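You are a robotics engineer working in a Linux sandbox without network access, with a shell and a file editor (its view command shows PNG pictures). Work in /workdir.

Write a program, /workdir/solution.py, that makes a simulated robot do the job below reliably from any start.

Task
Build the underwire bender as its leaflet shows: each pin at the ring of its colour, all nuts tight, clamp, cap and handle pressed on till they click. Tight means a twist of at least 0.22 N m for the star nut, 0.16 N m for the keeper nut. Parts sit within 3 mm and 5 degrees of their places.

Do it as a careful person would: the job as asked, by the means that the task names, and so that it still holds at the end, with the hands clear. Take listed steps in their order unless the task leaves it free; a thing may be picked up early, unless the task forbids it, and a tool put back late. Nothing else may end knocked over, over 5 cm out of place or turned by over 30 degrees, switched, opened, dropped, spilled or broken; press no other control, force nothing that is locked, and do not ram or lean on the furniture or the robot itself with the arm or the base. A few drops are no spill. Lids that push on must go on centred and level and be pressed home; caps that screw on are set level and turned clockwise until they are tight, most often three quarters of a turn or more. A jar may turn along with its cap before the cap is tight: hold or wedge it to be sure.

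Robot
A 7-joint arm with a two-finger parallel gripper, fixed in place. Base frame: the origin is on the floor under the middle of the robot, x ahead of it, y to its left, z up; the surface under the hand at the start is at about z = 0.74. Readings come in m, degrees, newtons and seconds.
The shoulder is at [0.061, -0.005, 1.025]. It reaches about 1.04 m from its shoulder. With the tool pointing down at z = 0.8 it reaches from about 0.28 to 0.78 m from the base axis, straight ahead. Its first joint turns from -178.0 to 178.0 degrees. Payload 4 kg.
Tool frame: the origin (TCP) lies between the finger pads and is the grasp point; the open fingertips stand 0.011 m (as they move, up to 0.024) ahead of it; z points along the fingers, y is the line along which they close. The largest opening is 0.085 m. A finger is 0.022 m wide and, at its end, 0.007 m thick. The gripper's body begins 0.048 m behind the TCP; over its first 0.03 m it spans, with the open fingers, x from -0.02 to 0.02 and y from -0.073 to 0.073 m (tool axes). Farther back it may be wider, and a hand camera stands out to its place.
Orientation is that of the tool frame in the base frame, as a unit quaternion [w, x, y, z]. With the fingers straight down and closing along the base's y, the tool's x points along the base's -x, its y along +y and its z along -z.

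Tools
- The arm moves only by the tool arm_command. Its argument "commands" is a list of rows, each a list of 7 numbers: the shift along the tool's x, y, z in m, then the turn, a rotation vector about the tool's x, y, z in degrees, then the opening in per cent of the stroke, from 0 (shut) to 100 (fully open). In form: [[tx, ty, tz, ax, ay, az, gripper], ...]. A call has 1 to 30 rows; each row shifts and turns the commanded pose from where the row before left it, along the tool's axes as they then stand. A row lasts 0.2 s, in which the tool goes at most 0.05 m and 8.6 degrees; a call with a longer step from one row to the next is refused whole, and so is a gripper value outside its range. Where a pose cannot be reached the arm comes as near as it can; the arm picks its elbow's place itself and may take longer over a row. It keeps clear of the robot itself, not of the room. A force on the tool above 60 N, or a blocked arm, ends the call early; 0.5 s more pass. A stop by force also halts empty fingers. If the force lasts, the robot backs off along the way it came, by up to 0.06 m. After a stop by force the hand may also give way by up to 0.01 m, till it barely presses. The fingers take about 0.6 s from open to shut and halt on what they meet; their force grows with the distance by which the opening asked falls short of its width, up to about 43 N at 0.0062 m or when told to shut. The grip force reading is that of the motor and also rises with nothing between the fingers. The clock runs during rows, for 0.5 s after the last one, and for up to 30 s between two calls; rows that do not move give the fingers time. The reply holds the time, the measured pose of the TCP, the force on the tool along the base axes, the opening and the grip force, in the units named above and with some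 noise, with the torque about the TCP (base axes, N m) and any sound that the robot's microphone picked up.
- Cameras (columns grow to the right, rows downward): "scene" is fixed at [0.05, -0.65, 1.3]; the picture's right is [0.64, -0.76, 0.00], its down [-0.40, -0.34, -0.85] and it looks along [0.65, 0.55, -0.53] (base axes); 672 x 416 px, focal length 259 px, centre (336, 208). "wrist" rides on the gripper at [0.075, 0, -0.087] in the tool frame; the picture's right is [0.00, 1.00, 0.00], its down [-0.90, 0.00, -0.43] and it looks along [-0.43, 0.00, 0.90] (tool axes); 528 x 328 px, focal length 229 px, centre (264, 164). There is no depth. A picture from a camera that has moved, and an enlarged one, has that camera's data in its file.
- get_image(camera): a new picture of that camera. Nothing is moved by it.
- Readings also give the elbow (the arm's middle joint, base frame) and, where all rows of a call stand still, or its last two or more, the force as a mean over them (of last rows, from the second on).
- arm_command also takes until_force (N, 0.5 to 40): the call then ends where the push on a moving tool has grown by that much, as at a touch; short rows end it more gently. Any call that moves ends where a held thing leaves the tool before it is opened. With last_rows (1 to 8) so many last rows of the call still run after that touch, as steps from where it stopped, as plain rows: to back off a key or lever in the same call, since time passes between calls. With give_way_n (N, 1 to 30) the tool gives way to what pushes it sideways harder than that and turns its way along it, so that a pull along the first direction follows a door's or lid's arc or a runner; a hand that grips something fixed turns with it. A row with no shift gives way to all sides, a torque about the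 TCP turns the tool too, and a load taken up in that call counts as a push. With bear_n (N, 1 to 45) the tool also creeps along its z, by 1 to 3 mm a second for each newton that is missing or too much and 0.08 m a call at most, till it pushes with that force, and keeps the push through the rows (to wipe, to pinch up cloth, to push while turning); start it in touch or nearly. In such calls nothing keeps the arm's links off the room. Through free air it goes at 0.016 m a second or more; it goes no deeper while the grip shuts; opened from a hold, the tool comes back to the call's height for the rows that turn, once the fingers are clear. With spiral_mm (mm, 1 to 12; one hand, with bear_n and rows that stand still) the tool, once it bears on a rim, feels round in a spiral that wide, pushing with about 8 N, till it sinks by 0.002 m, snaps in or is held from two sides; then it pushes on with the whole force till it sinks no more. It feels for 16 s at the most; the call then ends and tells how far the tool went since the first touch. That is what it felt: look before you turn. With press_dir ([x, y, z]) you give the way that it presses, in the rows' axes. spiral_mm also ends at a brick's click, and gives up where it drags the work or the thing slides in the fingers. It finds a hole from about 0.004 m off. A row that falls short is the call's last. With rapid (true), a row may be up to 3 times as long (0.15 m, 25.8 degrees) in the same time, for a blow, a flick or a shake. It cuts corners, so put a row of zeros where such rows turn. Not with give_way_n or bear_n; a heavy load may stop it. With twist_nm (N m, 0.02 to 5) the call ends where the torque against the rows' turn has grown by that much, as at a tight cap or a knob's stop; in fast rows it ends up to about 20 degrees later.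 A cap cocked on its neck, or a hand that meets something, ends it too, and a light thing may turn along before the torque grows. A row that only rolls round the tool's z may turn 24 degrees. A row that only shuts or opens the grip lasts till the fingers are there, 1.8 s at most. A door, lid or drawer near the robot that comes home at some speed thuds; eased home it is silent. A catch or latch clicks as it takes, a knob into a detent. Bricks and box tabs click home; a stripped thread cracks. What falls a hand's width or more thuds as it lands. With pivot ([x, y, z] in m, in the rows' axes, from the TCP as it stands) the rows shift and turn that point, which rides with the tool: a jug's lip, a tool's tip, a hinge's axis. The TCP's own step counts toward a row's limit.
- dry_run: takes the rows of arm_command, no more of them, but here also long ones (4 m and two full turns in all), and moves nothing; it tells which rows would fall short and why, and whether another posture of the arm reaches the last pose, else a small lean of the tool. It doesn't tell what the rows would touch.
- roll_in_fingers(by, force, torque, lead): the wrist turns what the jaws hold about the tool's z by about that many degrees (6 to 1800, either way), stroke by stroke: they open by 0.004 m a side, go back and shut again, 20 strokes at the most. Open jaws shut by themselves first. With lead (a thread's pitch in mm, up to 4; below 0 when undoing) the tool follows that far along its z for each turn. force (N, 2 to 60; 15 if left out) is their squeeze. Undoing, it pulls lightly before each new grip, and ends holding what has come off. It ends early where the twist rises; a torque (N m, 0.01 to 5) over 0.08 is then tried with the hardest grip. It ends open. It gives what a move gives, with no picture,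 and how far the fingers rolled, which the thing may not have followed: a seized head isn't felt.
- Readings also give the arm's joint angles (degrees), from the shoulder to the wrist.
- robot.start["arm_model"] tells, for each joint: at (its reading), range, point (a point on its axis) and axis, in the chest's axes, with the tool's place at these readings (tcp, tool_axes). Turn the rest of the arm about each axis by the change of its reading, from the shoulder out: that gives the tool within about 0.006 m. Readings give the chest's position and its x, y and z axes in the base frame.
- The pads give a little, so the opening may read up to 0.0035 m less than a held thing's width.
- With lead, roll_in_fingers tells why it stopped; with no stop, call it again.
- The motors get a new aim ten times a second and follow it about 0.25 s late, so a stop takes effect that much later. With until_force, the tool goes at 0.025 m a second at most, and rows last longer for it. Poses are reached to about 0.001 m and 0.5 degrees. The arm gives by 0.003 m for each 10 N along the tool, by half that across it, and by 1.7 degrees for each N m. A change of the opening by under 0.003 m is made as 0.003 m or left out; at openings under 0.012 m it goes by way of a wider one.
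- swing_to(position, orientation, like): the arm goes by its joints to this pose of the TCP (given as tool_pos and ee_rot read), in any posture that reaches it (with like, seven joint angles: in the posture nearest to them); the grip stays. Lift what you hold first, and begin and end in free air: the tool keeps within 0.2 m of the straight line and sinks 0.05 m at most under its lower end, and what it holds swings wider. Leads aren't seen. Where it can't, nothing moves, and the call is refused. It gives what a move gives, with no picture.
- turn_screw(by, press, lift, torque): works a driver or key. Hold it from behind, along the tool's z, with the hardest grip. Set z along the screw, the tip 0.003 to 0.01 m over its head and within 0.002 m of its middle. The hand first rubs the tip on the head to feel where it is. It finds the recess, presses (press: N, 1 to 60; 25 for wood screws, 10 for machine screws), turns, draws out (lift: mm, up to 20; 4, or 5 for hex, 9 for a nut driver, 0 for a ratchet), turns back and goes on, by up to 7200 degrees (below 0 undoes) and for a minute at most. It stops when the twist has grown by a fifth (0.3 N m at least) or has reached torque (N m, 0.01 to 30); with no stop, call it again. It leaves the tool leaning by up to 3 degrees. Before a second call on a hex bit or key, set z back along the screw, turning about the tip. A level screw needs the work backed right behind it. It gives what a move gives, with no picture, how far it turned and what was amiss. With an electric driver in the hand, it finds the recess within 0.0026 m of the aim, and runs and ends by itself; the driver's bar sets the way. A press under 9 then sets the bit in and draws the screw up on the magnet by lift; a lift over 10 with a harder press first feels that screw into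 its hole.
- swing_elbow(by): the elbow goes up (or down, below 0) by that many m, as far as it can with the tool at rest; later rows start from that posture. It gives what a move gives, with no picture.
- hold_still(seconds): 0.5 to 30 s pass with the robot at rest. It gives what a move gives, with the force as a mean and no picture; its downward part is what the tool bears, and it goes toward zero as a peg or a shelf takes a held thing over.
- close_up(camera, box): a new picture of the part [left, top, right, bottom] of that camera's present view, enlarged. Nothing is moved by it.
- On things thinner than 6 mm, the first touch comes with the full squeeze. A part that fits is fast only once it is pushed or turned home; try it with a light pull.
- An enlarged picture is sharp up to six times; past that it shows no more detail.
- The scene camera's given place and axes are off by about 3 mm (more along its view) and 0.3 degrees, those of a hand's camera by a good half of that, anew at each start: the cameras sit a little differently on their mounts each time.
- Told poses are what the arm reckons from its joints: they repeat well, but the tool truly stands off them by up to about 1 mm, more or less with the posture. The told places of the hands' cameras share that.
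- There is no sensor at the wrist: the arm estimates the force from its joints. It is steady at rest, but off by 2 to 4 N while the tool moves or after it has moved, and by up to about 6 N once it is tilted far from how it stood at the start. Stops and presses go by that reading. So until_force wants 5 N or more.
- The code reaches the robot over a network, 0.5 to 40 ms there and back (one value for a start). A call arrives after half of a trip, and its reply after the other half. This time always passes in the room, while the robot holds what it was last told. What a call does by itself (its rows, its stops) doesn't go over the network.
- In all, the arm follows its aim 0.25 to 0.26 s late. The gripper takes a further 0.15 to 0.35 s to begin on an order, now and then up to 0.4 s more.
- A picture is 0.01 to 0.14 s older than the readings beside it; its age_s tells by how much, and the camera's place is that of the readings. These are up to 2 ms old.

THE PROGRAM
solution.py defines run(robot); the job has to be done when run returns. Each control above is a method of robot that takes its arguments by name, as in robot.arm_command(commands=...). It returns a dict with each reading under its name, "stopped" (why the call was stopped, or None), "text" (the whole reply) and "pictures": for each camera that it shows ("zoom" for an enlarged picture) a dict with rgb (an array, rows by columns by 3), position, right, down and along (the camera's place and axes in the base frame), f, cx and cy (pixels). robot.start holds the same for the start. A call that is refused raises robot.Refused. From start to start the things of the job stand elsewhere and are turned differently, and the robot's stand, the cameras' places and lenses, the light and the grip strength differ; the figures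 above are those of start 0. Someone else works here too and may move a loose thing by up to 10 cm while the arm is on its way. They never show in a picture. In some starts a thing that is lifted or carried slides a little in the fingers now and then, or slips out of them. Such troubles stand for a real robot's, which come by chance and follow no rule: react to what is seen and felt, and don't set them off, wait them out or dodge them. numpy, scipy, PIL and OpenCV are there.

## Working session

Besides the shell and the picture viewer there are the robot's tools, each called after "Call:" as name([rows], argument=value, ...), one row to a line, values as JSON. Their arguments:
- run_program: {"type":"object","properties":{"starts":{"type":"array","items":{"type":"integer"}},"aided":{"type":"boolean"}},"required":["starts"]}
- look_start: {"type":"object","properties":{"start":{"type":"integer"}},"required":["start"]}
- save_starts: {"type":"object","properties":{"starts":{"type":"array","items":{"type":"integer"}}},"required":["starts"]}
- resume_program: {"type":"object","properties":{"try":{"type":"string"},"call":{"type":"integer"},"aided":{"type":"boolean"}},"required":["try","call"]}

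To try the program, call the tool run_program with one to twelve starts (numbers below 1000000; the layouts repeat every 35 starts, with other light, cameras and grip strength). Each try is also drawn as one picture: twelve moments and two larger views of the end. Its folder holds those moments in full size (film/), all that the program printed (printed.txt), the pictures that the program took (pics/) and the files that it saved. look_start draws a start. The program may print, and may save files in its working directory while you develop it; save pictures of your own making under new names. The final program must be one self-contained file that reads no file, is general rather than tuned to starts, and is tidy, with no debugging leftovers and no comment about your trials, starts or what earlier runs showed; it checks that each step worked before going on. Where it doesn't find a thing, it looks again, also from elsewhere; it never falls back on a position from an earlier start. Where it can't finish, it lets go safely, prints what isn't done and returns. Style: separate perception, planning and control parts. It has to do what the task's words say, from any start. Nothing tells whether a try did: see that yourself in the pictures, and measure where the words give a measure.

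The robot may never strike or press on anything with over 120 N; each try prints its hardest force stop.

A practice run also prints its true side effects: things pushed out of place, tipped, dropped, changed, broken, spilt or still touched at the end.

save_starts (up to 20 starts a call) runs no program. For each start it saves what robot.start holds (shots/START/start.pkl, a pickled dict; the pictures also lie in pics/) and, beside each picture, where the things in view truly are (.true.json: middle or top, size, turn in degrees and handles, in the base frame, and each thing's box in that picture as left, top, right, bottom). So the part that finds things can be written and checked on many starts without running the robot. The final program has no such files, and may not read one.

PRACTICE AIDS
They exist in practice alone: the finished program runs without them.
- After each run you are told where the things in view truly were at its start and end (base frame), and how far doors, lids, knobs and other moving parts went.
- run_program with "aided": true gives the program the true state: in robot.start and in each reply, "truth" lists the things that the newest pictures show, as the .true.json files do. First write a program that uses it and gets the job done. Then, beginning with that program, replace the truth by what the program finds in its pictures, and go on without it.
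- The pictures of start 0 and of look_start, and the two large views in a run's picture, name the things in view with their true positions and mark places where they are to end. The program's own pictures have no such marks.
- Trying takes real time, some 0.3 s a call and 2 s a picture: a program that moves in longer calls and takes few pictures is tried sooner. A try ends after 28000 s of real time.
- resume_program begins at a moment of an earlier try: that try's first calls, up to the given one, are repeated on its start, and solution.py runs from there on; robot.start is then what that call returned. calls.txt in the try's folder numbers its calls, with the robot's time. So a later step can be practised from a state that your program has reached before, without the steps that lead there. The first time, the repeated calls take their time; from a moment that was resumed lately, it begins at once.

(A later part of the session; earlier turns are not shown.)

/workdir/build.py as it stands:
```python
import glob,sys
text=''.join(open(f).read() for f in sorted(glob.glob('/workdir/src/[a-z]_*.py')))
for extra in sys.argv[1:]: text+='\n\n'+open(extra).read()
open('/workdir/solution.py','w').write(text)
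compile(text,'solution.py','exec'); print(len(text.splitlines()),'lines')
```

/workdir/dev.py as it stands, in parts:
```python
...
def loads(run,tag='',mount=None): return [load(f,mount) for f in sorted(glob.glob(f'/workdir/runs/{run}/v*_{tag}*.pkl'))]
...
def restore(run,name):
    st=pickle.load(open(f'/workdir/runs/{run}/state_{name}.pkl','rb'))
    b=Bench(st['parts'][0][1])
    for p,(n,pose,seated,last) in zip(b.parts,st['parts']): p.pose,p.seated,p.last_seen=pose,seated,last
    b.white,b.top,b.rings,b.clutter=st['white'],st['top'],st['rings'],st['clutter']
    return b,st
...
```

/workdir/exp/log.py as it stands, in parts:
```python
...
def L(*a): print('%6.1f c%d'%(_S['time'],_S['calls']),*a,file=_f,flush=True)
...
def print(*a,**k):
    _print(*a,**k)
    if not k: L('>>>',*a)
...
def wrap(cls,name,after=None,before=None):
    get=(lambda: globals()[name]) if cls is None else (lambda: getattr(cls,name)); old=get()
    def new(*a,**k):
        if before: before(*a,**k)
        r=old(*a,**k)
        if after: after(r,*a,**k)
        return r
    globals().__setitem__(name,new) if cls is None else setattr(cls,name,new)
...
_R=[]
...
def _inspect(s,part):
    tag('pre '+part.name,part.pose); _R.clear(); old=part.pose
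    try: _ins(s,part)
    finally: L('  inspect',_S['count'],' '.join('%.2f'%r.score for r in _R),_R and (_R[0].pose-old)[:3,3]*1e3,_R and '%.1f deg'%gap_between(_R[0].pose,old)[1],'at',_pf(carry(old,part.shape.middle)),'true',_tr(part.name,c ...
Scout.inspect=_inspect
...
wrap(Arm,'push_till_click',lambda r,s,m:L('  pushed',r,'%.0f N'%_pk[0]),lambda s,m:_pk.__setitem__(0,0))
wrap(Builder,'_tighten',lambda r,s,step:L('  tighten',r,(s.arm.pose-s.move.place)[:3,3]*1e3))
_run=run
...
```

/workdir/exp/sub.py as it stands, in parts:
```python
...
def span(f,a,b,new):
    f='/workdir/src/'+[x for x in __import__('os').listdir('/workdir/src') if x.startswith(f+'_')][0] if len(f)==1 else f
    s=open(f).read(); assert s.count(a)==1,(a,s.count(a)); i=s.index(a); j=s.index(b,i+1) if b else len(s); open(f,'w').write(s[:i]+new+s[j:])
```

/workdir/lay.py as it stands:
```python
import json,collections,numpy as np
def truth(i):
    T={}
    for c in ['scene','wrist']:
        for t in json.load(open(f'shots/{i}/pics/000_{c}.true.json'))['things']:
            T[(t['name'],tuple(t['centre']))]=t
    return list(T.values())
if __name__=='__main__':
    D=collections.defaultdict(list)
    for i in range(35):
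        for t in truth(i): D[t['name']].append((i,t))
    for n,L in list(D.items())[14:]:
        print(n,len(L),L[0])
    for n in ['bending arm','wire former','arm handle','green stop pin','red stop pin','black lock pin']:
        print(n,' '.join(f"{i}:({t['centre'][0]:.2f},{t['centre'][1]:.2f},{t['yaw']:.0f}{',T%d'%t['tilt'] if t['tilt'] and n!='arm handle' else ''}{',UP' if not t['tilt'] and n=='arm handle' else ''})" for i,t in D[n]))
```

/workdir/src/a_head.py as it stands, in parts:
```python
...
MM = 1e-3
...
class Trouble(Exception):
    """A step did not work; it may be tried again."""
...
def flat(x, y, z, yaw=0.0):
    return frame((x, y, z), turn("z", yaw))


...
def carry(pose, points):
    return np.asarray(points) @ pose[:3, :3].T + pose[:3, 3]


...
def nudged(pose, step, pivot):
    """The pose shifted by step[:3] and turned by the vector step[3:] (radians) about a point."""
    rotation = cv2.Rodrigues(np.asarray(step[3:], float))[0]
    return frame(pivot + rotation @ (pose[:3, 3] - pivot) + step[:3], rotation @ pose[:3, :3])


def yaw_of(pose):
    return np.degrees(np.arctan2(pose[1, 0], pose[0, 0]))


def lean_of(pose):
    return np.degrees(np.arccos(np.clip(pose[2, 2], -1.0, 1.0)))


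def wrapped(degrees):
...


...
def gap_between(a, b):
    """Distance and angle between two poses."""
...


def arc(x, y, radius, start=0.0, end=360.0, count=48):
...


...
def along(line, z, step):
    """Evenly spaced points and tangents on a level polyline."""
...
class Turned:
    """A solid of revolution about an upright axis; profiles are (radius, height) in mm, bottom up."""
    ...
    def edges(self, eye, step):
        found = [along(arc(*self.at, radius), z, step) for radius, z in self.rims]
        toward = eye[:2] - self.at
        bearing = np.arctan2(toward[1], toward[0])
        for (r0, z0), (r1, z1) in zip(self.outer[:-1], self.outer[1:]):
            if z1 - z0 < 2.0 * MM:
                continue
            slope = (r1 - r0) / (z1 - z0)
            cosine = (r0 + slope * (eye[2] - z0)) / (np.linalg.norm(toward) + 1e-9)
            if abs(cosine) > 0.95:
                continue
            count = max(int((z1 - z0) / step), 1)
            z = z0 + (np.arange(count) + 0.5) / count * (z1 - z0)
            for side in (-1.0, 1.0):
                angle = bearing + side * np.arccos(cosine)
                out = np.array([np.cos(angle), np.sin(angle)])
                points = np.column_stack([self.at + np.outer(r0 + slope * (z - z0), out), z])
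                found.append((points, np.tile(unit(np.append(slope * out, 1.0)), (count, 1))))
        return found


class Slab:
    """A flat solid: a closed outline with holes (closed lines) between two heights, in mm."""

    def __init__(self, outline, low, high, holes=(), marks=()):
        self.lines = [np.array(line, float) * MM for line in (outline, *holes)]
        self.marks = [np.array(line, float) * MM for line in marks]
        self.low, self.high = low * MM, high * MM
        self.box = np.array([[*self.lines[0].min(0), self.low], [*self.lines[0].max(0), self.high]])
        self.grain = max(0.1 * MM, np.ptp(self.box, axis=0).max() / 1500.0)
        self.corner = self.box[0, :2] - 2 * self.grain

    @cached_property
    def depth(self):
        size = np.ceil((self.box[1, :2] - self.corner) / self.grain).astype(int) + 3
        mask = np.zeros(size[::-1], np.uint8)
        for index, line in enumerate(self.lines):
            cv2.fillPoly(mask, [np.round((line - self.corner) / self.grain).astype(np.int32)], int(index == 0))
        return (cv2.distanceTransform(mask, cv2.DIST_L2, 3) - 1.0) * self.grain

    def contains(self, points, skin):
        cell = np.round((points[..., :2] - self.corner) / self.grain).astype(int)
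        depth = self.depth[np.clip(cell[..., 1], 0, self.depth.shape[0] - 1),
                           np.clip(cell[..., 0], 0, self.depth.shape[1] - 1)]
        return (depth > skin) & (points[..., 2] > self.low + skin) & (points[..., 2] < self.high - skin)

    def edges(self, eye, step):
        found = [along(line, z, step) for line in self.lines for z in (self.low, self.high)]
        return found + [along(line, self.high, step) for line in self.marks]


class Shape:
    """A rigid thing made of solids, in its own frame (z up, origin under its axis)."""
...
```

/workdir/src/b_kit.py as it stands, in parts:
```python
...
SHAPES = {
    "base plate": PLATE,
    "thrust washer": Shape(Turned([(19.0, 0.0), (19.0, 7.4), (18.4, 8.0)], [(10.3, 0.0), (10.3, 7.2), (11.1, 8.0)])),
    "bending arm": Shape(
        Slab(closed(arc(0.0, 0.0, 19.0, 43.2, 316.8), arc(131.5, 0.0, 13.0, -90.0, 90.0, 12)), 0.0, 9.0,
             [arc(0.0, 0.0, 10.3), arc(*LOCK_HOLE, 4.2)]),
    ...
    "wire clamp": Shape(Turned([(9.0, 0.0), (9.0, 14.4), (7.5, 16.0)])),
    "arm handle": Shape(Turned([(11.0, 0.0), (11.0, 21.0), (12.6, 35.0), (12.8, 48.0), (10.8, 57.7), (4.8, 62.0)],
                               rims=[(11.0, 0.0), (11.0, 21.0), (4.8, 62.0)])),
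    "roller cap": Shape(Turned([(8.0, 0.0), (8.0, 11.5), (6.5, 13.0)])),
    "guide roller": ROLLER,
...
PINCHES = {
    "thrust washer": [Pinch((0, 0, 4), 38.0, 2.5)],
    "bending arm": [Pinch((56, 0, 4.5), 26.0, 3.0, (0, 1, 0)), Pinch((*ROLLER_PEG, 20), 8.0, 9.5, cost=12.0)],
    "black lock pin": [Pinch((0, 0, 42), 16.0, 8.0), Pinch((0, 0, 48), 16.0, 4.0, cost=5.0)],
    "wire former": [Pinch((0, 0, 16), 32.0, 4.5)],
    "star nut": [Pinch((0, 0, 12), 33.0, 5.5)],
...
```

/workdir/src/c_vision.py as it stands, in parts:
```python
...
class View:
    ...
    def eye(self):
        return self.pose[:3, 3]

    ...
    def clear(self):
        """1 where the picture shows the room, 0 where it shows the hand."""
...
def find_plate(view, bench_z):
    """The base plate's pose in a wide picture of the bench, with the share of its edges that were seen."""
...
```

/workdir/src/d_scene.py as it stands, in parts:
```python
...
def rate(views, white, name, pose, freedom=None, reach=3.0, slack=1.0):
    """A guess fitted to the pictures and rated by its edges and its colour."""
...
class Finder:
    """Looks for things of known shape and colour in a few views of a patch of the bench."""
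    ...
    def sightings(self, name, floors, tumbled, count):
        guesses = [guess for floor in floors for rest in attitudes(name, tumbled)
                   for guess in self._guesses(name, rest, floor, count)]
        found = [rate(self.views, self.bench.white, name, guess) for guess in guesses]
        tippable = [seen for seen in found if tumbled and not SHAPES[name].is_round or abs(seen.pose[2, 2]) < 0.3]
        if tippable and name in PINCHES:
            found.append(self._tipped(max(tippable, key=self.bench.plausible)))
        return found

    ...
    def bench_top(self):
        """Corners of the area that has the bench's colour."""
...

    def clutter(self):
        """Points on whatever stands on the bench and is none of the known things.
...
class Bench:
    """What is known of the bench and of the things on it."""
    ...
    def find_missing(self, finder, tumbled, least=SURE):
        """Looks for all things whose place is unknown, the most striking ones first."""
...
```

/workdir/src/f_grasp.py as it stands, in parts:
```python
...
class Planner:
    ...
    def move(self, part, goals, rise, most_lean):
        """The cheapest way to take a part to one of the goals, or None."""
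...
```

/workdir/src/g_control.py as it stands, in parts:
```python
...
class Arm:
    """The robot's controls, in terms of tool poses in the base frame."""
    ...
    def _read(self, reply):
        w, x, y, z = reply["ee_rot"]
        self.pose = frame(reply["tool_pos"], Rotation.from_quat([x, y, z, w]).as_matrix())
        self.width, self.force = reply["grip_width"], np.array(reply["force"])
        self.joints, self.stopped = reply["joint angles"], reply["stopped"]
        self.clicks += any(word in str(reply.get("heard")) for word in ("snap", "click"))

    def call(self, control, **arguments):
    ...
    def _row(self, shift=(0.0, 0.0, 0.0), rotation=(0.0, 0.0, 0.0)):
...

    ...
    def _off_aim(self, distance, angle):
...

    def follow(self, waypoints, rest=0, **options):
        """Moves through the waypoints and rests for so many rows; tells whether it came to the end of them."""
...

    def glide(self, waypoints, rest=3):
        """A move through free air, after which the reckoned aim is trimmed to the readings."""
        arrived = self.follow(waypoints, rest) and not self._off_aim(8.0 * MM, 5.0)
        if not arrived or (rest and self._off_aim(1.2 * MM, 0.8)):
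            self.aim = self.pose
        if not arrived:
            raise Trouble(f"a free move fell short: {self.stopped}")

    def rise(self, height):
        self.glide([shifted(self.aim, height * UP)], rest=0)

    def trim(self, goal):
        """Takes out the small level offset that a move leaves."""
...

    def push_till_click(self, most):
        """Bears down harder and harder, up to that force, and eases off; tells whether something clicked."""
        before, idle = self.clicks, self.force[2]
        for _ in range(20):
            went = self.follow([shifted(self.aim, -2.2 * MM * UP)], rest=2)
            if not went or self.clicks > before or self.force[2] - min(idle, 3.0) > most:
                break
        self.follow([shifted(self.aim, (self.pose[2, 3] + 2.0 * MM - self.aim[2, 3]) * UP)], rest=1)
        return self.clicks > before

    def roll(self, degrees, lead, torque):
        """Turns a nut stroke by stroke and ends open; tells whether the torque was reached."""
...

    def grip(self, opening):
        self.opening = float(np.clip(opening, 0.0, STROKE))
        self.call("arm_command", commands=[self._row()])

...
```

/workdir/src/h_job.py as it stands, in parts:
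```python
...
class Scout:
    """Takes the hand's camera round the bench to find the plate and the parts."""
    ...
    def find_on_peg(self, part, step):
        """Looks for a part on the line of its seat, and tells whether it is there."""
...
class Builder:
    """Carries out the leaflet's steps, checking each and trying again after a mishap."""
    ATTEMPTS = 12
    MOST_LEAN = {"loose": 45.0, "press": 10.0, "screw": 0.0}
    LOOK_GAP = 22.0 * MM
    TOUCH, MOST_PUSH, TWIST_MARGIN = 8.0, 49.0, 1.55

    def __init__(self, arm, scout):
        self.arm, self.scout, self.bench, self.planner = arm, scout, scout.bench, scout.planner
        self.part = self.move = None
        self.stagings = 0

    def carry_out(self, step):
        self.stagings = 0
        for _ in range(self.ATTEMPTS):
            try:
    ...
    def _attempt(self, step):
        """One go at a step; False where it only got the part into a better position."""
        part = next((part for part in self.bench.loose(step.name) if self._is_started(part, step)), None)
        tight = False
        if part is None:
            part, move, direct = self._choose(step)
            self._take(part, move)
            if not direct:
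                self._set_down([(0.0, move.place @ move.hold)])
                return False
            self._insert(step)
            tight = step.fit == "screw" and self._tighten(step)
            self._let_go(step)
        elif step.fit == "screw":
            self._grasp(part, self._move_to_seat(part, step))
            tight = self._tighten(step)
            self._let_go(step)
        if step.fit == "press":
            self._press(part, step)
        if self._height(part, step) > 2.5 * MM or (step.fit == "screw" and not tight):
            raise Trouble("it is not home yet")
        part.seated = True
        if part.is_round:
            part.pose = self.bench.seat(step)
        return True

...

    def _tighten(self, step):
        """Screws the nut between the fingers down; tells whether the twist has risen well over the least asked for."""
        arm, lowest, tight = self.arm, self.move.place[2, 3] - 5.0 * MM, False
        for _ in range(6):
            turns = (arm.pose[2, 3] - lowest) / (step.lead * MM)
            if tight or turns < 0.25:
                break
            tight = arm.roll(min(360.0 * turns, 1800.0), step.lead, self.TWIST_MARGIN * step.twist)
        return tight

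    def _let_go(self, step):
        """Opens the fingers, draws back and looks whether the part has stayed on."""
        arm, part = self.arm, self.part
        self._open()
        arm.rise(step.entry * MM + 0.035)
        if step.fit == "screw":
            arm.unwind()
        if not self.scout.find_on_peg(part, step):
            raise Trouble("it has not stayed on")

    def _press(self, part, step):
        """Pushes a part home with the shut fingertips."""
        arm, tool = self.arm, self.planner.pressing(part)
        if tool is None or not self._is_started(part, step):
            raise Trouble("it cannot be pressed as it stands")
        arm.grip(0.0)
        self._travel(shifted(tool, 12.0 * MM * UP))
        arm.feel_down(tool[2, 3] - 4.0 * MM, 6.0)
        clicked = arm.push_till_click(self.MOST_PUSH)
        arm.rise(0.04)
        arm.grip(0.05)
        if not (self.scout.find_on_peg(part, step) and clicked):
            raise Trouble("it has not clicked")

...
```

View /workdir/v/a.png

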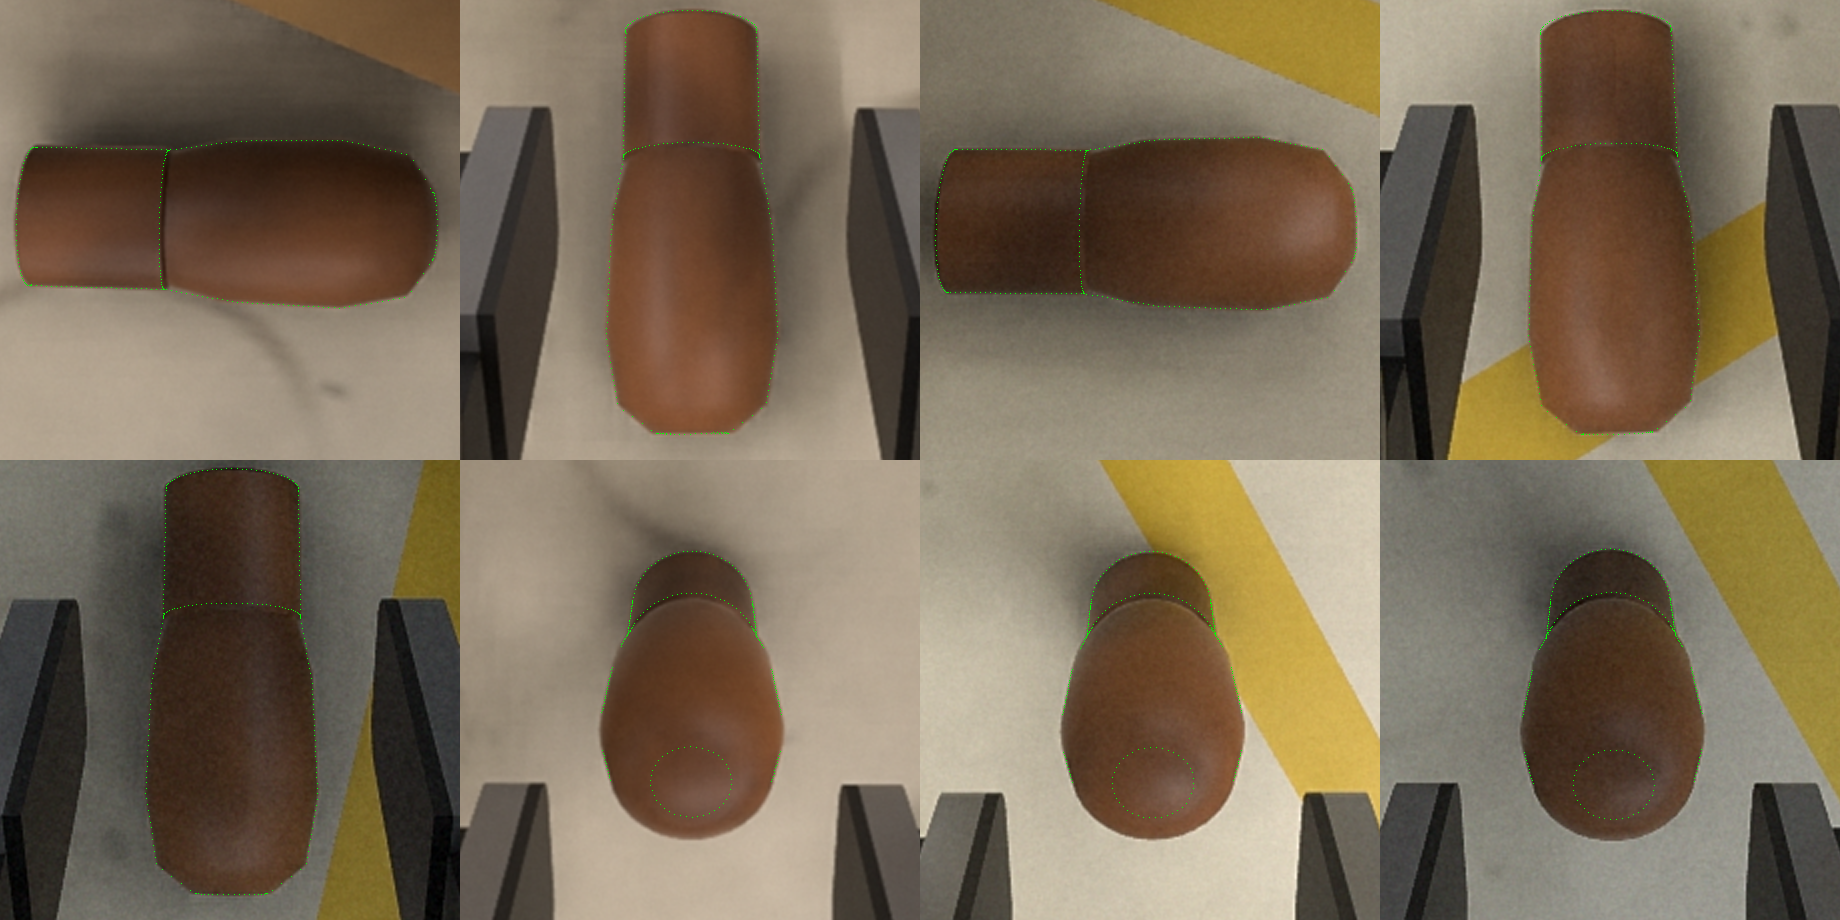

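```bash
cd /workdir && python3 - <<'E'
from exp.sub import *
sub('a','''        toward = eye[:2] - self.at
        bearing''','''        found += [self._horizon(index, eye, step) for index, corner in enumerate(self.outer)
                  if not (self.rims == corner).all(1).any()]
        toward = eye[:2] - self.at
        bearing''')
sub('a','''

class Slab:''','''
    def _horizon(self, index, eye, step):
        """The stretches of a smooth corner's ring that are on the outline, between a face that shows and one that doesn't."""
        radius, z = self.outer[index]
        points, tangents = along(arc(*self.at, radius), z, step)
        sight = np.column_stack([((eye[:2] - points[:, :2]) * (points[:, :2] - self.at)).sum(1) / radius, eye[2] - points[:, 2]])
        profile = np.vstack([self.outer[0] * (0.0, 1.0), self.outer, self.outer[-1] * (0.0, 1.0)])
        below, above = (sight @ (rise, -run) > 0.0 for run, rise in np.diff(profile, axis=0)[index:index + 2])
        return points[below != above], tangents[below != above]


class Slab:''')
span('b','''    "arm handle": Shape(''','''    "roller cap": Shape''','''    "arm handle": Shape(Turned([(10.8, 0.0), (10.8, 21.0), (12.4, 32.0), (12.9, 48.0), (10.9, 58.0), (5.2, 62.0)],
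                               rims=[(10.8, 0.0), (10.8, 21.0)])),
''')
sub('d','''        found = [rate(self.views, self.bench.white, name, guess) for guess in guesses]
        tippable''','''        guesses += [nudged(guess, np.array([0.0, 0.0, 0.0, 0.0, 0.0, np.pi]), carry(guess, SHAPES[name].middle))
                    for guess in guesses if abs(guess[2, 2]) < 0.3]
        found = [rate(self.views, self.bench.white, name, guess) for guess in guesses]
        tippable''')
E
cat > exp/inv.py <<'E'
from dev import *
from lay import truth
runs=[r.split('/')[1] for r in sorted(glob.glob('runs/*/state_step00.pkl'))]
if len(sys.argv)>2: runs=[r for r in runs if any(a in r for a in sys.argv[2:])]
k=int(sys.argv[1])
for run in (runs[k::2] if k<2 else runs):
    b0,st=restore(run,'step00'); views=loads(run,'survey',st['mount'])[:11]; t0=time.time()
    b=Bench(b0.plate); b.white=b0.white; F=Finder(views,b,*Scout.WHOLE); b.top=F.bench_top()
    sc={}; old=b.plausible
    def pl(s):
        r=old(s); sc[s.pose.tobytes()]=r; return r
    b.plausible=pl; b.find_missing(F,False)
    T={}
    for v in views:
        t=v.truth; t=(t['things'] if isinstance(t,dict) else t) or []
        for x in t: T[(x['name'],*np.round(x['centre'],2))]=x
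    out=[]; low=[]
    for p in b.parts[1:]:
        if p.pose is None: out.append(p.name+' MISSING'); continue
        low.append((round(sc[p.pose.tobytes()],2),p.name))
        t=[x for x in T.values() if x['name']==p.name]
        if not t or p.name not in PINCHES: continue
        x=min(t,key=lambda x:np.linalg.norm(x['centre']-p.middle)); e=np.linalg.norm(x['centre']-p.middle)*1e3
        if e>2.5 or abs(x['tilt']-lean_of(p.pose))>3.5: out.append('%s %.1f mm lean %.0f/%.0f'%(p.name,e,lean_of(p.pose),x['tilt']))
    print(run,'%.0fs'%(time.time()-t0),out,[(float(a),n) for a,n in sorted(low)[:3]],flush=True)
E
export OMP_NUM_THREADS=1 OPENBLAS_NUM_THREADS=1; python3 -m exp.inv 0 > v/o1 2>&1 & python3 -m exp.inv 1 > v/o2 2>&1; wait; cat v/o1 v/o2; python3 -m exp.hold2 '020.*handle'; ls runs/018_start1 | head -30 | tr '\n' ' '
```

```text
019_start0 27s [] [(0.0, 'guide roller'), (0.0, 'guide roller'), (0.0, 'keeper nut')]
019_start4 26s [] [(0.0, 'guide roller'), (0.0, 'guide roller'), (0.0, 'keeper nut')]
020_start0 26s [] [(0.0, 'guide roller'), (0.0, 'guide roller'), (0.0, 'keeper nut')]
020_start25 26s [] [(0.0, 'guide roller'), (0.0, 'guide roller'), (0.0, 'keeper nut')]
019_start12 26s [] [(0.0, 'guide roller'), (0.0, 'guide roller'), (0.0, 'keeper nut')]
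019_start7 25s ['black lock pin 1.6 mm lean 123/115', 'keeper nut 103.8 mm lean 0/0'] [(0.0, 'guide roller'), (0.0, 'guide roller'), (0.0, 'keeper nut')]
020_start19 26s [] [(0.0, 'guide roller'), (0.0, 'guide roller'), (0.0, 'keeper nut')]
020_start7 25s ['keeper nut 103.9 mm lean 0/0'] [(0.0, 'guide roller'), (0.0, 'guide roller'), (0.0, 'keeper nut')]
020_start0/v055_hand_arm_h 0.81 [-0.01  0.99 -0.01] [-0.98  1.07  0.01] lean prior 89.8 fit 88.9 (87, array([ 1.28, -0.62,  0.2 ]))
020_start0/v057_hand_arm_h 0.74 [-0.03 -0.2   0.05] [ 0.2  -1.94  0.  ] lean prior 0.2 fit 1.8 (2, array([ 0.95, -0.65, -0.15]))
020_start0/v059_hand_arm_h 0.76 [-0.29  0.08 -0.  ] [0.09 0.27 0.  ] lean prior 0.1 fit 0.4 (0, array([ 0.56,  0.29, -0.09]))
020_start19/v085_hand_arm_ 0.82 [ 0.12  0.83 -0.01] [0.28 0.02 0.  ] lean prior 90.0 fit 90.3 (88, array([-0.26, -0.33,  0.18]))
020_start19/v087_hand_arm_ 0.74 [ 0.19 -0.33  0.03] [-0.65 -2.33  0.01] lean prior 0.2 fit 2.2 (3, array([ 0.53, -0.3 ,  0.55]))
020_start19/v089_hand_arm_ 0.75 [-0.19 -0.21 -0.02] [ 0.71  0.03 -0.  ] lean prior 0.2 fit 0.5 (1, array([-0.32,  0.24,  0.41]))
020_start25/v051_hand_arm_ 0.80 [ 0.39 -0.24  0.01] [0.18 1.38 0.  ] lean prior 0.0 fit 1.4 (1, array([ 1.22, -0.13, -0.41]))
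020_start25/v053_hand_arm_ 0.83 [-0.24 -0.31 -0.  ] [0.25 0.19 0.  ] lean prior 0.1 fit 0.2 (0, array([ 0.11,  0.97, -1.25]))
bench.pkl bench.png cal.pkl calls.txt film film.png pics plate.pkl printed.txt solution.py v001_survey.pkl v002_survey.pkl v003_survey.pkl v004_survey.pkl v005_survey.pkl v006_survey.pkl v007_survey.pkl v008_survey.pkl v009_hand.pkl v010_hand.pkl v011_hand.pkl v012_hand.pkl 
```

```bash
cd /workdir && cat > exp/twist.py <<'E'
def run(robot):
    arm=Arm(robot); arm.opening=arm.width
    m0=np.array(arm.call('hold_still',seconds=1.0)['moment']); print('idle',m0)
    arm.grip(0.0); r=arm.call('hold_still',seconds=1.0); print('gripped',r['moment'],r['grip_width'],r['grasp_force'])
    y0=yaw_of(arm.pose)
    def go(step,n):
        out=[]
        for k in range(n):
            r=arm.call('arm_command',commands=[arm._row(rotation=(0,0,step))]+[arm._row()]*3)
            out.append('%.0f:%.2f%s'%(-wrapped(yaw_of(arm.pose)-y0),r['moment'][2],' '+str(r['heard']) if r.get('heard') else ''))
        print(' '.join(out))
    go(-2,20); go(4,25); go(-6,5)
E
python3 build.py exp/twist.py; sed -n '133,137p;392,395p' runs/020_start0/calls.txt
```

```text
2051 lines
133 281.3 s roll_in_fingers
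134 341.6 s roll_in_fingers
135 396.4 s roll_in_fingers
136 397.6 s arm_command
137 398.5 s arm_command
392 1029.9 s roll_in_fingers
393 1067.7 s roll_in_fingers
394 1068.9 s arm_command
395 1069.6 s arm_command
```

Call:
resume_program(try="020_start0", call=135)

```text
start 0: the program crashed; ended at 396 s after 0 calls; force stops 0; side effects: none; picture: runs/021_start0/film.png
truly, at the start (base frame, m): thrust washer middle [0.404, 0.273, 0.744], turned 179.0 degrees; bending arm middle [0.593, 0.4, 0.757], turned -18.0 degrees; black lock pin middle [0.439, 0.053, 0.766], turned -93.0 degrees; green stop pin middle [0.609, 0.003, 0.78], turned -90.0 degrees; wire former middle [0.692, 0.537, 0.751], turned -14.0 degrees; bending roller middle [0.534, 0.493, 0.747], turned -14.0 degrees; guide roller middle [0.44, -0.046, 0.747], turned -10.0 degrees; guide roller middle [0.478, 0.041, 0.747], turned -73.0 degrees; guide roller middle [0.438, 0.114, 0.747], turned -163.0 degrees; keeper plate middle [0.722, -0.105, 0.744], turned -58.0 degrees; star nut middle [0.534, 0.566, 0.749], turned 176.0 degrees; wire clamp middle [0.458, 0.455, 0.748], turned 13.0 degrees; roller cap middle [0.587, 0.575, 0.746], turned 52.0 degrees; arm handle middle [0.625, -0.05, 0.752], turned 128.0 degrees; keeper nut middle [0.511, -0.132, 0.749], turned 98.0 degrees; keeper nut middle [0.648, -0.138, 0.749], turned -113.0 degrees
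truly, at the end (base frame, m): bending arm middle [0.569, 0.128, 0.781], turned -90.0 degrees; black lock pin middle [0.569, 0.094, 0.771], turned -52.0 degrees; wire former middle [0.569, 0.179, 0.785], turned -90.0 degrees; guide roller middle [0.44, -0.046, 0.747], turned -10.0 degrees; guide roller middle [0.478, 0.041, 0.747], turned -73.0 degrees; guide roller middle [0.438, 0.114, 0.747], turned -163.0 degrees; keeper plate middle [0.722, -0.105, 0.744], turned -58.0 degrees; star nut middle [0.569, 0.191, 0.805], turned 135.0 degrees; arm handle middle [0.625, -0.05, 0.752], turned 128.0 degrees; keeper nut middle [0.511, -0.132, 0.749], turned 98.0 degrees; keeper nut middle [0.648, -0.138, 0.749], turned -113.0 degrees; underwire bender leaflet middle [0.81, 0.199, 0.873], turned -93.0 degrees; yellow plug middle [0.625, -0.225, 0.747], turned -90.0 degrees; end stop middle [0.494, 0.625, 0.747], turned -90.0 degrees
Traceback (most recent call last):
  File "solution.py", line 2041, in run
    arm=Arm(robot); arm.opening=arm.width
  File "solution.py", line 1485, in __init__
    picture = robot.start["pictures"]["wrist"]
              ~~~~~~~~~~~~~~~~~~~~~~~^^^^^^^^^
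KeyError: 'wrist'
```

```bash
cd /workdir && cat > exp/patch.py <<'E'
def _arm(robot):
    r=robot.get_image(camera='wrist'); s=dict(robot.start); s['pictures']=r['pictures']
    class R:
        start=s
        def __getattr__(self,k): return getattr(robot,k)
    return Arm(R())
E
sed -i 's/arm=Arm(robot)/arm=_arm(robot)/' exp/twist.py; python3 build.py exp/patch.py exp/twist.py
```

```text
2059 lines
```

Call:
resume_program(try="020_start0", call=135)

```text
start 0: the program ran to its end; ended at 468 s after 54 calls; force stops 0; side effects: wb star is still touched; picture: runs/022_start0/film.png
truly, at the start (base frame, m): thrust washer middle [0.404, 0.273, 0.744], turned 179.0 degrees; bending arm middle [0.593, 0.4, 0.757], turned -18.0 degrees; black lock pin middle [0.439, 0.053, 0.766], turned -93.0 degrees; green stop pin middle [0.609, 0.003, 0.78], turned -90.0 degrees; wire former middle [0.692, 0.537, 0.751], turned -14.0 degrees; bending roller middle [0.534, 0.493, 0.747], turned -14.0 degrees; guide roller middle [0.44, -0.046, 0.747], turned -10.0 degrees; guide roller middle [0.478, 0.041, 0.747], turned -73.0 degrees; guide roller middle [0.438, 0.114, 0.747], turned -163.0 degrees; keeper plate middle [0.722, -0.105, 0.744], turned -58.0 degrees; star nut middle [0.534, 0.566, 0.749], turned 176.0 degrees; wire clamp middle [0.458, 0.455, 0.748], turned 13.0 degrees; roller cap middle [0.587, 0.575, 0.746], turned 52.0 degrees; arm handle middle [0.625, -0.05, 0.752], turned 128.0 degrees; keeper nut middle [0.511, -0.132, 0.749], turned 98.0 degrees; keeper nut middle [0.648, -0.138, 0.749], turned -113.0 degrees
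truly, at the end (base frame, m): bending arm middle [0.569, 0.128, 0.781], turned -90.0 degrees; black lock pin middle [0.569, 0.094, 0.771], turned -52.0 degrees; wire former middle [0.569, 0.179, 0.785], turned -90.0 degrees; bending roller middle [0.534, 0.493, 0.747], turned -14.0 degrees; guide roller middle [0.44, -0.046, 0.747], turned -10.0 degrees; guide roller middle [0.478, 0.041, 0.747], turned -73.0 degrees; guide roller middle [0.438, 0.114, 0.747], turned -163.0 degrees; keeper plate middle [0.722, -0.105, 0.744], turned -58.0 degrees; star nut middle [0.569, 0.191, 0.805], turned 140.0 degrees; roller cap middle [0.587, 0.575, 0.746], turned 52.0 degrees; arm handle middle [0.625, -0.05, 0.752], turned 128.0 degrees; keeper nut middle [0.511, -0.132, 0.749], turned 98.0 degrees; keeper nut middle [0.648, -0.138, 0.749], turned -113.0 degrees; underwire bender leaflet middle [0.81, 0.199, 0.873], turned -93.0 degrees; yellow plug middle [0.625, -0.225, 0.747], turned -90.0 degrees; end stop middle [0.494, 0.625, 0.747], turned -90.0 degrees
idle [-0.15  0.19 -0.15]
gripped [-0.19, -0.03, -0.16] 0.0324 42.9
-2:-0.28 -4:0.00 -6:-0.17 -8:-0.04 -10:-0.05 -12:0.05 -14:0.07 -16:0.15 -18:0.17 -20:0.10 -22:0.10 -24:0.07 -26:0.02 -28:0.03 -30:0.03 -32:0.04 -34:0.16 -36:0.14 -38:0.07 -40:0.11
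-36:0.10 -32:0.02 -28:0.03 -24:0.00 -20:-0.01 -16:-0.01 -12:0.11 -8:0.16 -4:0.13 -0:0.25 4:0.21 7:0.29 11:0.33 15:0.56 19:0.50 23:0.34 27:0.42 31:0.49 35:0.13 40:0.37 44:-0.06 48:-0.28 52:0.10 55:0.37 59:0.31
54:-0.42 49:-0.28 42:-0.02 36:-0.15 30:-0.10
```

```bash
cd /workdir && cat > exp/twist.py <<'E'
def run(robot):
    arm=_arm(robot); arm.opening=arm.width
    def mom(n=4,s=2.0):
        m=[arm.call('hold_still',seconds=s)['moment'][2] for _ in range(n)]; return np.mean(m),np.std(m)
    def nut():
        t=robot.get_image(camera='wrist')['truth']; t=t['things'] if isinstance(t,dict) else t
        t=[x for x in t if 'nut' in x['name'] and np.linalg.norm(np.array(x['centre'])-arm.pose[:3,3])<0.03]
        return t[0]['yaw'] if t else None
    print('idle',mom(6),mom(6,0.5),mom(4,10.0),nut(),arm.call('hold_still',seconds=1.0)['text'][:600])
    arm.grip(0.0); print('gripped',mom(),nut())
    y0=yaw_of(arm.pose)
    def go(step,n):
        out=[]
        for k in range(n):
            r=arm.call('arm_command',commands=[arm._row(rotation=(0,0,step))]+[arm._row()]*2)
            out.append('%.0f:%.2f(%s)%s'%(-wrapped(yaw_of(arm.pose)-y0),mom(4)[0],nut(),' '+str(r['heard']) if r.get('heard') else ''))
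        print(' '.join(out))
    go(2,8); go(4,6); go(-4,16)
E
python3 build.py exp/patch.py exp/twist.py
```

```text
2065 lines
```

Call:
resume_program(try="020_start0", call=135, aided=true)

```text
start 0: the program ran to its end; ended at 810 s after 205 calls; force stops 0; side effects: wb star is still touched; picture: runs/023_start0/film.png
truly, at the start (base frame, m): thrust washer middle [0.404, 0.273, 0.744], turned 179.0 degrees; bending arm middle [0.593, 0.4, 0.757], turned -18.0 degrees; black lock pin middle [0.439, 0.053, 0.766], turned -93.0 degrees; green stop pin middle [0.609, 0.003, 0.78], turned -90.0 degrees; wire former middle [0.692, 0.537, 0.751], turned -14.0 degrees; bending roller middle [0.534, 0.493, 0.747], turned -14.0 degrees; guide roller middle [0.44, -0.046, 0.747], turned -10.0 degrees; guide roller middle [0.478, 0.041, 0.747], turned -73.0 degrees; guide roller middle [0.438, 0.114, 0.747], turned -163.0 degrees; keeper plate middle [0.722, -0.105, 0.744], turned -58.0 degrees; star nut middle [0.534, 0.566, 0.749], turned 176.0 degrees; wire clamp middle [0.458, 0.455, 0.748], turned 13.0 degrees; roller cap middle [0.587, 0.575, 0.746], turned 52.0 degrees; arm handle middle [0.625, -0.05, 0.752], turned 128.0 degrees; keeper nut middle [0.511, -0.132, 0.749], turned 98.0 degrees; keeper nut middle [0.648, -0.138, 0.749], turned -113.0 degrees
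truly, at the end (base frame, m): bending arm middle [0.569, 0.128, 0.781], turned -90.0 degrees; black lock pin middle [0.569, 0.094, 0.772], turned -52.0 degrees; wire former middle [0.569, 0.179, 0.785], turned -90.0 degrees; guide roller middle [0.44, -0.046, 0.747], turned -10.0 degrees; guide roller middle [0.478, 0.041, 0.747], turned -73.0 degrees; guide roller middle [0.438, 0.114, 0.747], turned -163.0 degrees; keeper plate middle [0.722, -0.105, 0.744], turned -58.0 degrees; star nut middle [0.569, 0.191, 0.805], turned 160.0 degrees; arm handle middle [0.625, -0.05, 0.752], turned 128.0 degrees; keeper nut middle [0.511, -0.132, 0.749], turned 98.0 degrees; keeper nut middle [0.648, -0.138, 0.749], turned -113.0 degrees; underwire bender leaflet middle [0.81, 0.199, 0.873], turned -93.0 degrees; yellow plug middle [0.625, -0.225, 0.747], turned -90.0 degrees; end stop middle [0.494, 0.625, 0.747], turned -90.0 degrees
idle (np.float64(-0.14), np.float64(0.0)) (np.float64(-0.1416666666666667), np.float64(0.003726779962499643)) (np.float64(-0.1375), np.float64(0.008291561975888496)) 135.0 time: 461.3
tool_pos: [0.5698, 0.1921, 0.828]
ee_rot: [0.005, -0.528, 0.849, -0.004]
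force: [0.8, 1.2, 1.5]
mean force: [0.79, 1.22, 1.54]
moment: [-0.15, 0.19, -0.13]
grip_width: 0.0504
grasp_force: 0.0
joint angles: [38.0, 46.3, 30.7, 84.5, -26.3, 55.7, -116.8]
elbow: [0.3049, 0.184, 1.313]
chest position: [0.0001, 0.0001, 1.0247]
chest axes: [[1.0, 0.0, 0.0], [0.0, 1.0, 0.0], [0.0, 0.0, 1.0]]
gripped (np.float64(-0.11), np.float64(0.09027735042633894)) 135.0
2:-0.00(134.0) 4:0.03(132.0) 5:0.14(131.0) 7:0.08(129.0) 9:0.22(127.0) 11:0.15(126.0) 13:0.20(124.0) 15:0.27(122.0)
19:0.23(119.0) 23:0.26(118.0) 27:0.43(118.0) 31:-0.01(117.0) 35:0.21(117.0) 39:0.02(117.0)
37:-0.08(118.0) 33:0.03(118.0) 29:0.13(118.0) 24:0.26(119.0) 20:0.32(118.0) 17:-0.01(119.0) 13:-0.06(122.0) 9:-0.07(126.0) 4:-0.01(131.0) 0:0.04(135.0) -3:-0.00(139.0) -8:-0.05(143.0) -12:-0.01(148.0) -16:-0.16(151.0) -20:-0.15(155.0) -24:-0.17(160.0)
```

```bash
cd /workdir && cat > exp/twist.py <<'E'
def run(robot):
    arm=_arm(robot); arm.opening=arm.width
    def mom(n=4,s=0.5):
        m=[arm.call('hold_still',seconds=s)['moment'][2] for _ in range(n)]; return np.mean(m),np.std(m)
    def nut():
        t=robot.get_image(camera='wrist')['truth']; t=t['things'] if isinstance(t,dict) else t
        t=[x for x in t if 'nut' in x['name'] and np.linalg.norm(np.array(x['centre'])-arm.pose[:3,3])<0.03]
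        return t[0]['yaw'] if t else None
    y0=yaw_of(arm.pose)
    def go(step,n,truth=True):
        out=[]
        for k in range(n):
            r=arm.call('arm_command',commands=[arm._row(rotation=(0,0,step))]+[arm._row()]*2)
            out.append('%.0f:%.2f+-%.2f(%s)%s'%(-wrapped(yaw_of(arm.pose)-y0),*mom(4),truth and nut(),' '+str(r['heard']) if r.get('heard') else ''))
        print(' '.join(out),np.round(arm.joints))
    print('idle',mom(2),nut())
    go(-8,3,False); go(4,5,False)
    arm.grip(0.0); print('gripped',mom(),nut())
    go(4,12); arm.grip(0.034); print('open',mom(2),nut()); go(4,2,False)
    arm.grip(0.0); go(-8,9); go(4,20)
E
python3 build.py exp/patch.py exp/twist.py
```

```text
2067 lines
```

Call:
resume_program(try="020_start0", call=393, aided=true)

```text
start 0: the program ran to its end; ended at 1347 s after 311 calls; force stops 0; side effects: wb nut0 is still touched; picture: runs/024_start0/film.png
truly, at the start (base frame, m): thrust washer middle [0.404, 0.273, 0.744], turned 179.0 degrees; bending arm middle [0.593, 0.4, 0.757], turned -18.0 degrees; black lock pin middle [0.439, 0.053, 0.766], turned -93.0 degrees; green stop pin middle [0.609, 0.003, 0.78], turned -90.0 degrees; wire former middle [0.692, 0.537, 0.751], turned -14.0 degrees; bending roller middle [0.534, 0.493, 0.747], turned -14.0 degrees; guide roller middle [0.44, -0.046, 0.747], turned -10.0 degrees; guide roller middle [0.478, 0.041, 0.747], turned -73.0 degrees; guide roller middle [0.438, 0.114, 0.747], turned -163.0 degrees; keeper plate middle [0.722, -0.105, 0.744], turned -58.0 degrees; star nut middle [0.534, 0.566, 0.749], turned 176.0 degrees; wire clamp middle [0.458, 0.455, 0.748], turned 13.0 degrees; roller cap middle [0.587, 0.575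, 0.746], turned 52.0 degrees; arm handle middle [0.625, -0.05, 0.752], turned 128.0 degrees; keeper nut middle [0.511, -0.132, 0.749], turned 98.0 degrees; keeper nut middle [0.648, -0.138, 0.749], turned -113.0 degrees
truly, at the end (base frame, m): bending arm middle [0.569, 0.128, 0.781], turned -90.0 degrees; wire former middle [0.569, 0.179, 0.785], turned -90.0 degrees; bending roller middle [0.569, 0.128, 0.781], turned -44.0 degrees; guide roller middle [0.504, 0.29, 0.78], turned 0.0 degrees; guide roller middle [0.53, 0.265, 0.78], turned 148.0 degrees; keeper plate middle [0.517, 0.291, 0.791], turned -90.0 degrees; star nut middle [0.569, 0.191, 0.805], turned 135.0 degrees; wire clamp middle [0.533, 0.197, 0.793], turned -66.0 degrees; roller cap middle [0.569, 0.128, 0.796], turned 2.0 degrees; arm handle middle [0.569, 0.06, 0.805], turned -133.0 degrees; keeper nut middle [0.53, 0.265, 0.804], turned 168.0 degrees; keeper nut middle [0.53, 0.315, 0.804], turned -46.0 degrees; underwire bender leaflet middle [0.81, 0.199, 0.873], turned -93.0 degrees; end stop middle [0.494, 0.625, 0.747], turned -90.0 degrees; magnet coil middle [0.494, 0.685, 0.76], turned -90.0 degrees
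idle (np.float64(-0.04), np.float64(0.0)) 164.0
-8:0.03+-0.00(False) -16:0.12+-0.00(False) -24:0.01+-0.01(False) [ 35.  44.  10.  85.  -9.  52. -59.]
-20:0.01+-0.01(False) -16:0.00+-0.01(False) -12:0.04+-0.00(False) -8:0.03+-0.00(False) -4:-0.01+-0.00(False) [ 38.  44.  16.  86. -14.  52. -75.]
gripped (np.float64(0.21500000000000002), np.float64(0.08616843969807043)) 164.0
-1:0.35+-0.02(164.0) 3:0.21+-0.03(164.0) 8:0.05+-0.04(164.0) 12:0.08+-0.06(164.0) 16:-0.06+-0.03(164.0) 20:-0.18+-0.03(164.0) 24:-0.08+-0.03(164.0) 27:0.05+-0.02(164.0) 31:0.29+-0.06(164.0) 36:0.24+-0.05(164.0) 40:0.18+-0.06(164.0) 44:0.06+-0.05(164.0) [  45.   46.   28.   86.  -25.   54. -115.]
open (np.float64(-0.055), np.float64(0.0049999999999999975)) 164.0
48:0.02+-0.00(False) 52:0.05+-0.00(False) [  46.   46.   30.   86.  -26.   54. -122.]
45:-0.25+-0.02(171.0) 36:-0.08+-0.01(179.0) 28:-0.03+-0.01(-172.0) 20:0.05+-0.00(-164.0) 12:0.04+-0.00(-156.0) 4:0.01+-0.01(-148.0) -4:-0.10+-0.01(-139.0) -12:0.03+-0.00(-131.0) -20:0.03+-0.01(-122.0) [ 36.  44.  12.  85. -10.  51. -63.]
-16:0.08+-0.00(-126.0) -12:0.03+-0.00(-129.0) -8:-0.08+-0.00(-133.0) -4:-0.02+-0.01(-137.0) -0:-0.10+-0.01(-141.0) 4:-0.03+-0.00(-144.0) 8:-0.09+-0.01(-149.0) 12:-0.08+-0.00(-152.0) 16:-0.04+-0.01(-155.0) 20:-0.04+-0.01(-159.0) 24:-0.07+-0.00(-162.0) 28:-0.06+-0.00(-166.0) 32:0.01+-0.01(-169.0) 36:-0.06+-0.01(-172.0) 40:-0.03+-0.02(-175.0) 44:-0.06+-0.02(-178.0) 48:-0.06+-0.04(179.0) 52:0.07+-0.04(175.0) 56:0.19+-0.03(172.0) 60:0.25+-0.04(168.0) [  48.   46.   32.   86.  -28.   55. -128.]
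```

```bash
cd /workdir && python3 - <<'E'
from exp.sub import *
sub('g','''self.width, self.force = reply["grip_width"], np.array(reply["force"])''','''self.width, self.force, self.twist = reply["grip_width"], np.array(reply["force"]), reply["moment"][2]''')
span('g','''    def glide(self''','''    def rise(self''','''    def glide(self, waypoints, rest=3):
        """A move through free air, after which the reckoned aim is trimmed to the readings."""
        went = self.follow(waypoints, rest)
        if went and self._off_aim(8.0 * MM, 5.0):
            self.call("hold_still", seconds=1.0)
        arrived = went and not self._off_aim(8.0 * MM, 5.0)
        if not arrived or (rest and self._off_aim(1.2 * MM, 0.8)):
            self.aim = self.pose
        if not arrived:
            raise Trouble(f"a free move fell short ({self.stopped or 'it lags'})")

''')
sub('g','''    def push_till_click(self, most):
        """Bears down harder and harder, up to that force, and eases off; tells whether something clicked."""''','''    def push_till_click(self, most):
        """Bears down harder and harder, till something clicks or up to that force, and eases off."""''')
sub('g','''rest=1)
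        return self.clicks > before
''','''rest=1)
''')
sub('g','''    def grip(self, opening):''','''    def _twist_after(self, degrees):
        """Turns about the tool's axis and gives the mean of a few readings of the torque about the vertical."""
        self.follow([self.aim @ flat(0.0, 0.0, 0.0, degrees)], rest=2)
        return np.mean([self.twist] + [self.call("hold_still", seconds=0.5)["moment"][2] for _ in range(2)])

    def wring(self, least, most):
        """A last, slow stroke on a nut with the hardest grip, till the fingers slip or the torque is the most allowed.

        Tells whether the torque rose over the least; it is measured against a stroke with open fingers.
        """
        opening, peak = self.opening, 0.0
        self.glide([self.aim @ flat(0.0, 0.0, 0.0, -60.0)], rest=0)
        idle = np.mean([self._twist_after(5.0) for _ in range(3)])
        self.grip(0.0)
        for _ in range(10):
            twist = self._twist_after(5.0) - idle
            peak = max(peak, twist)
            if peak > most or (peak > 1.4 * least and twist < peak - least):
                break
        self.grip(opening)
        return peak > least

    def grip(self, opening):''')
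span('h','''    def _tighten(self''','''    def _let_go(''','''    def _tighten(self, step):
        """Screws the nut between the fingers down; tells whether the twist has risen well over the least asked for."""
        arm, lowest = self.arm, self.move.place[2, 3] - 5.0 * MM
        for _ in range(8):
            turns = (arm.pose[2, 3] - lowest) / (step.lead * MM)
            stiff = arm.roll(np.clip(360.0 * turns, 90.0, 1800.0), step.lead, 1.5 * step.twist)
            if (stiff or turns < 0.5) and arm.wring(1.15 * step.twist, 2.3 * step.twist):
                return True
            if turns < 0.5:
                break
        return False

''')
sub('h','TOUCH, MOST_PUSH, TWIST_MARGIN = 8.0, 49.0, 1.55','TOUCH, MOST_PUSH = 8.0, 51.0')
sub('h','''        self.stagings = 0

    def carry_out(self, step):
        self.stagings = 0
''','''        self.stagings = self.clicks = 0

    def carry_out(self, step):
        self.stagings, self.clicks = 0, self.arm.clicks
''')
sub('h','''        if step.fit == "press":
            self._press(part, step)
        if self._height''','''        if step.fit == "press" and self.arm.clicks == self.clicks:
            self._press(part, step)
        if self._height''')
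sub('h','''        clicked = arm.push_till_click(self.MOST_PUSH)
''','''        arm.push_till_click(self.MOST_PUSH)
''')
sub('h','''        if not (self.scout.find_on_peg(part, step) and clicked):''','''        if not self.scout.find_on_peg(part, step) or arm.clicks == self.clicks:''')
sub('exp/log.py',"wrap(Builder,'_tighten'","""_tw=[]
wrap(Arm,'_twist_after',lambda r,s,d:_tw.append(r))
wrap(Arm,'wring',lambda r,s,a,b:L('  wring',r,'idle',np.array(_tw[:3]),np.array(_tw[3:])-np.mean(_tw[:3])),lambda s,a,b:_tw.clear())
wrap(Builder,'_tighten'""")
sub('exp/log.py',"' '.join('%.2f'%r.score for r in _R),_R and (_R[0].pose-old)[:3,3]*1e3,_R and '%.1f deg'%gap_between(_R[0].pose,old)[1]","'%.2f/%d'%(max(r.score for r in _R),len(_R)),(max(_R,key=lambda r:r.score).pose-old)[:3,3]*1e3,'%.1f deg'%gap_between(max(_R,key=lambda r:r.score).pose,old)[1]")
E
python3 build.py exp/log.py; for r in runs/020_start*; do stat -c '%n %y' $r/v001* $r/log.txt; done | cut -c1-70
cat > exp/mem.py <<'E'
import resource
def m(t): print(t,resource.getrusage(0).ru_maxrss//1000)
from dev import *
m('import')
b0,st=restore('020_start0','step00'); views=loads('020_start0','survey',st['mount'])[:11]; m('views')
find_plate(loads('020_start0','plate')[0],0.74); m('plate')
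b=Bench(b0.plate); b.white=b0.white; F=Finder(views,b,*Scout.WHOLE); b.top=F.bench_top(); m('finder')
b.find_missing(F,False); m('found'); F.clutter(); m('clutter')
E
python3 -m exp.mem
```

```text
2145 lines
runs/020_start0/v001_plate.pkl 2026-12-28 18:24:15.690006560 +0000
runs/020_start0/log.txt 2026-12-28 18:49:56.596514659 +0000
runs/020_start19/v001_plate.pkl 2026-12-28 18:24:14.800132043 +0000
runs/020_start19/log.txt 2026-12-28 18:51:57.194400219 +0000
runs/020_start25/v001_plate.pkl 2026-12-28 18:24:13.749019721 +0000
runs/020_start25/log.txt 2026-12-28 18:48:24.608510779 +0000
runs/020_start7/v001_plate.pkl 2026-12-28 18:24:15.964449678 +0000
runs/020_start7/log.txt 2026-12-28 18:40:10.141424306 +0000
import 84
views 157
plate 170
finder 211
found 298
clutter 298
```

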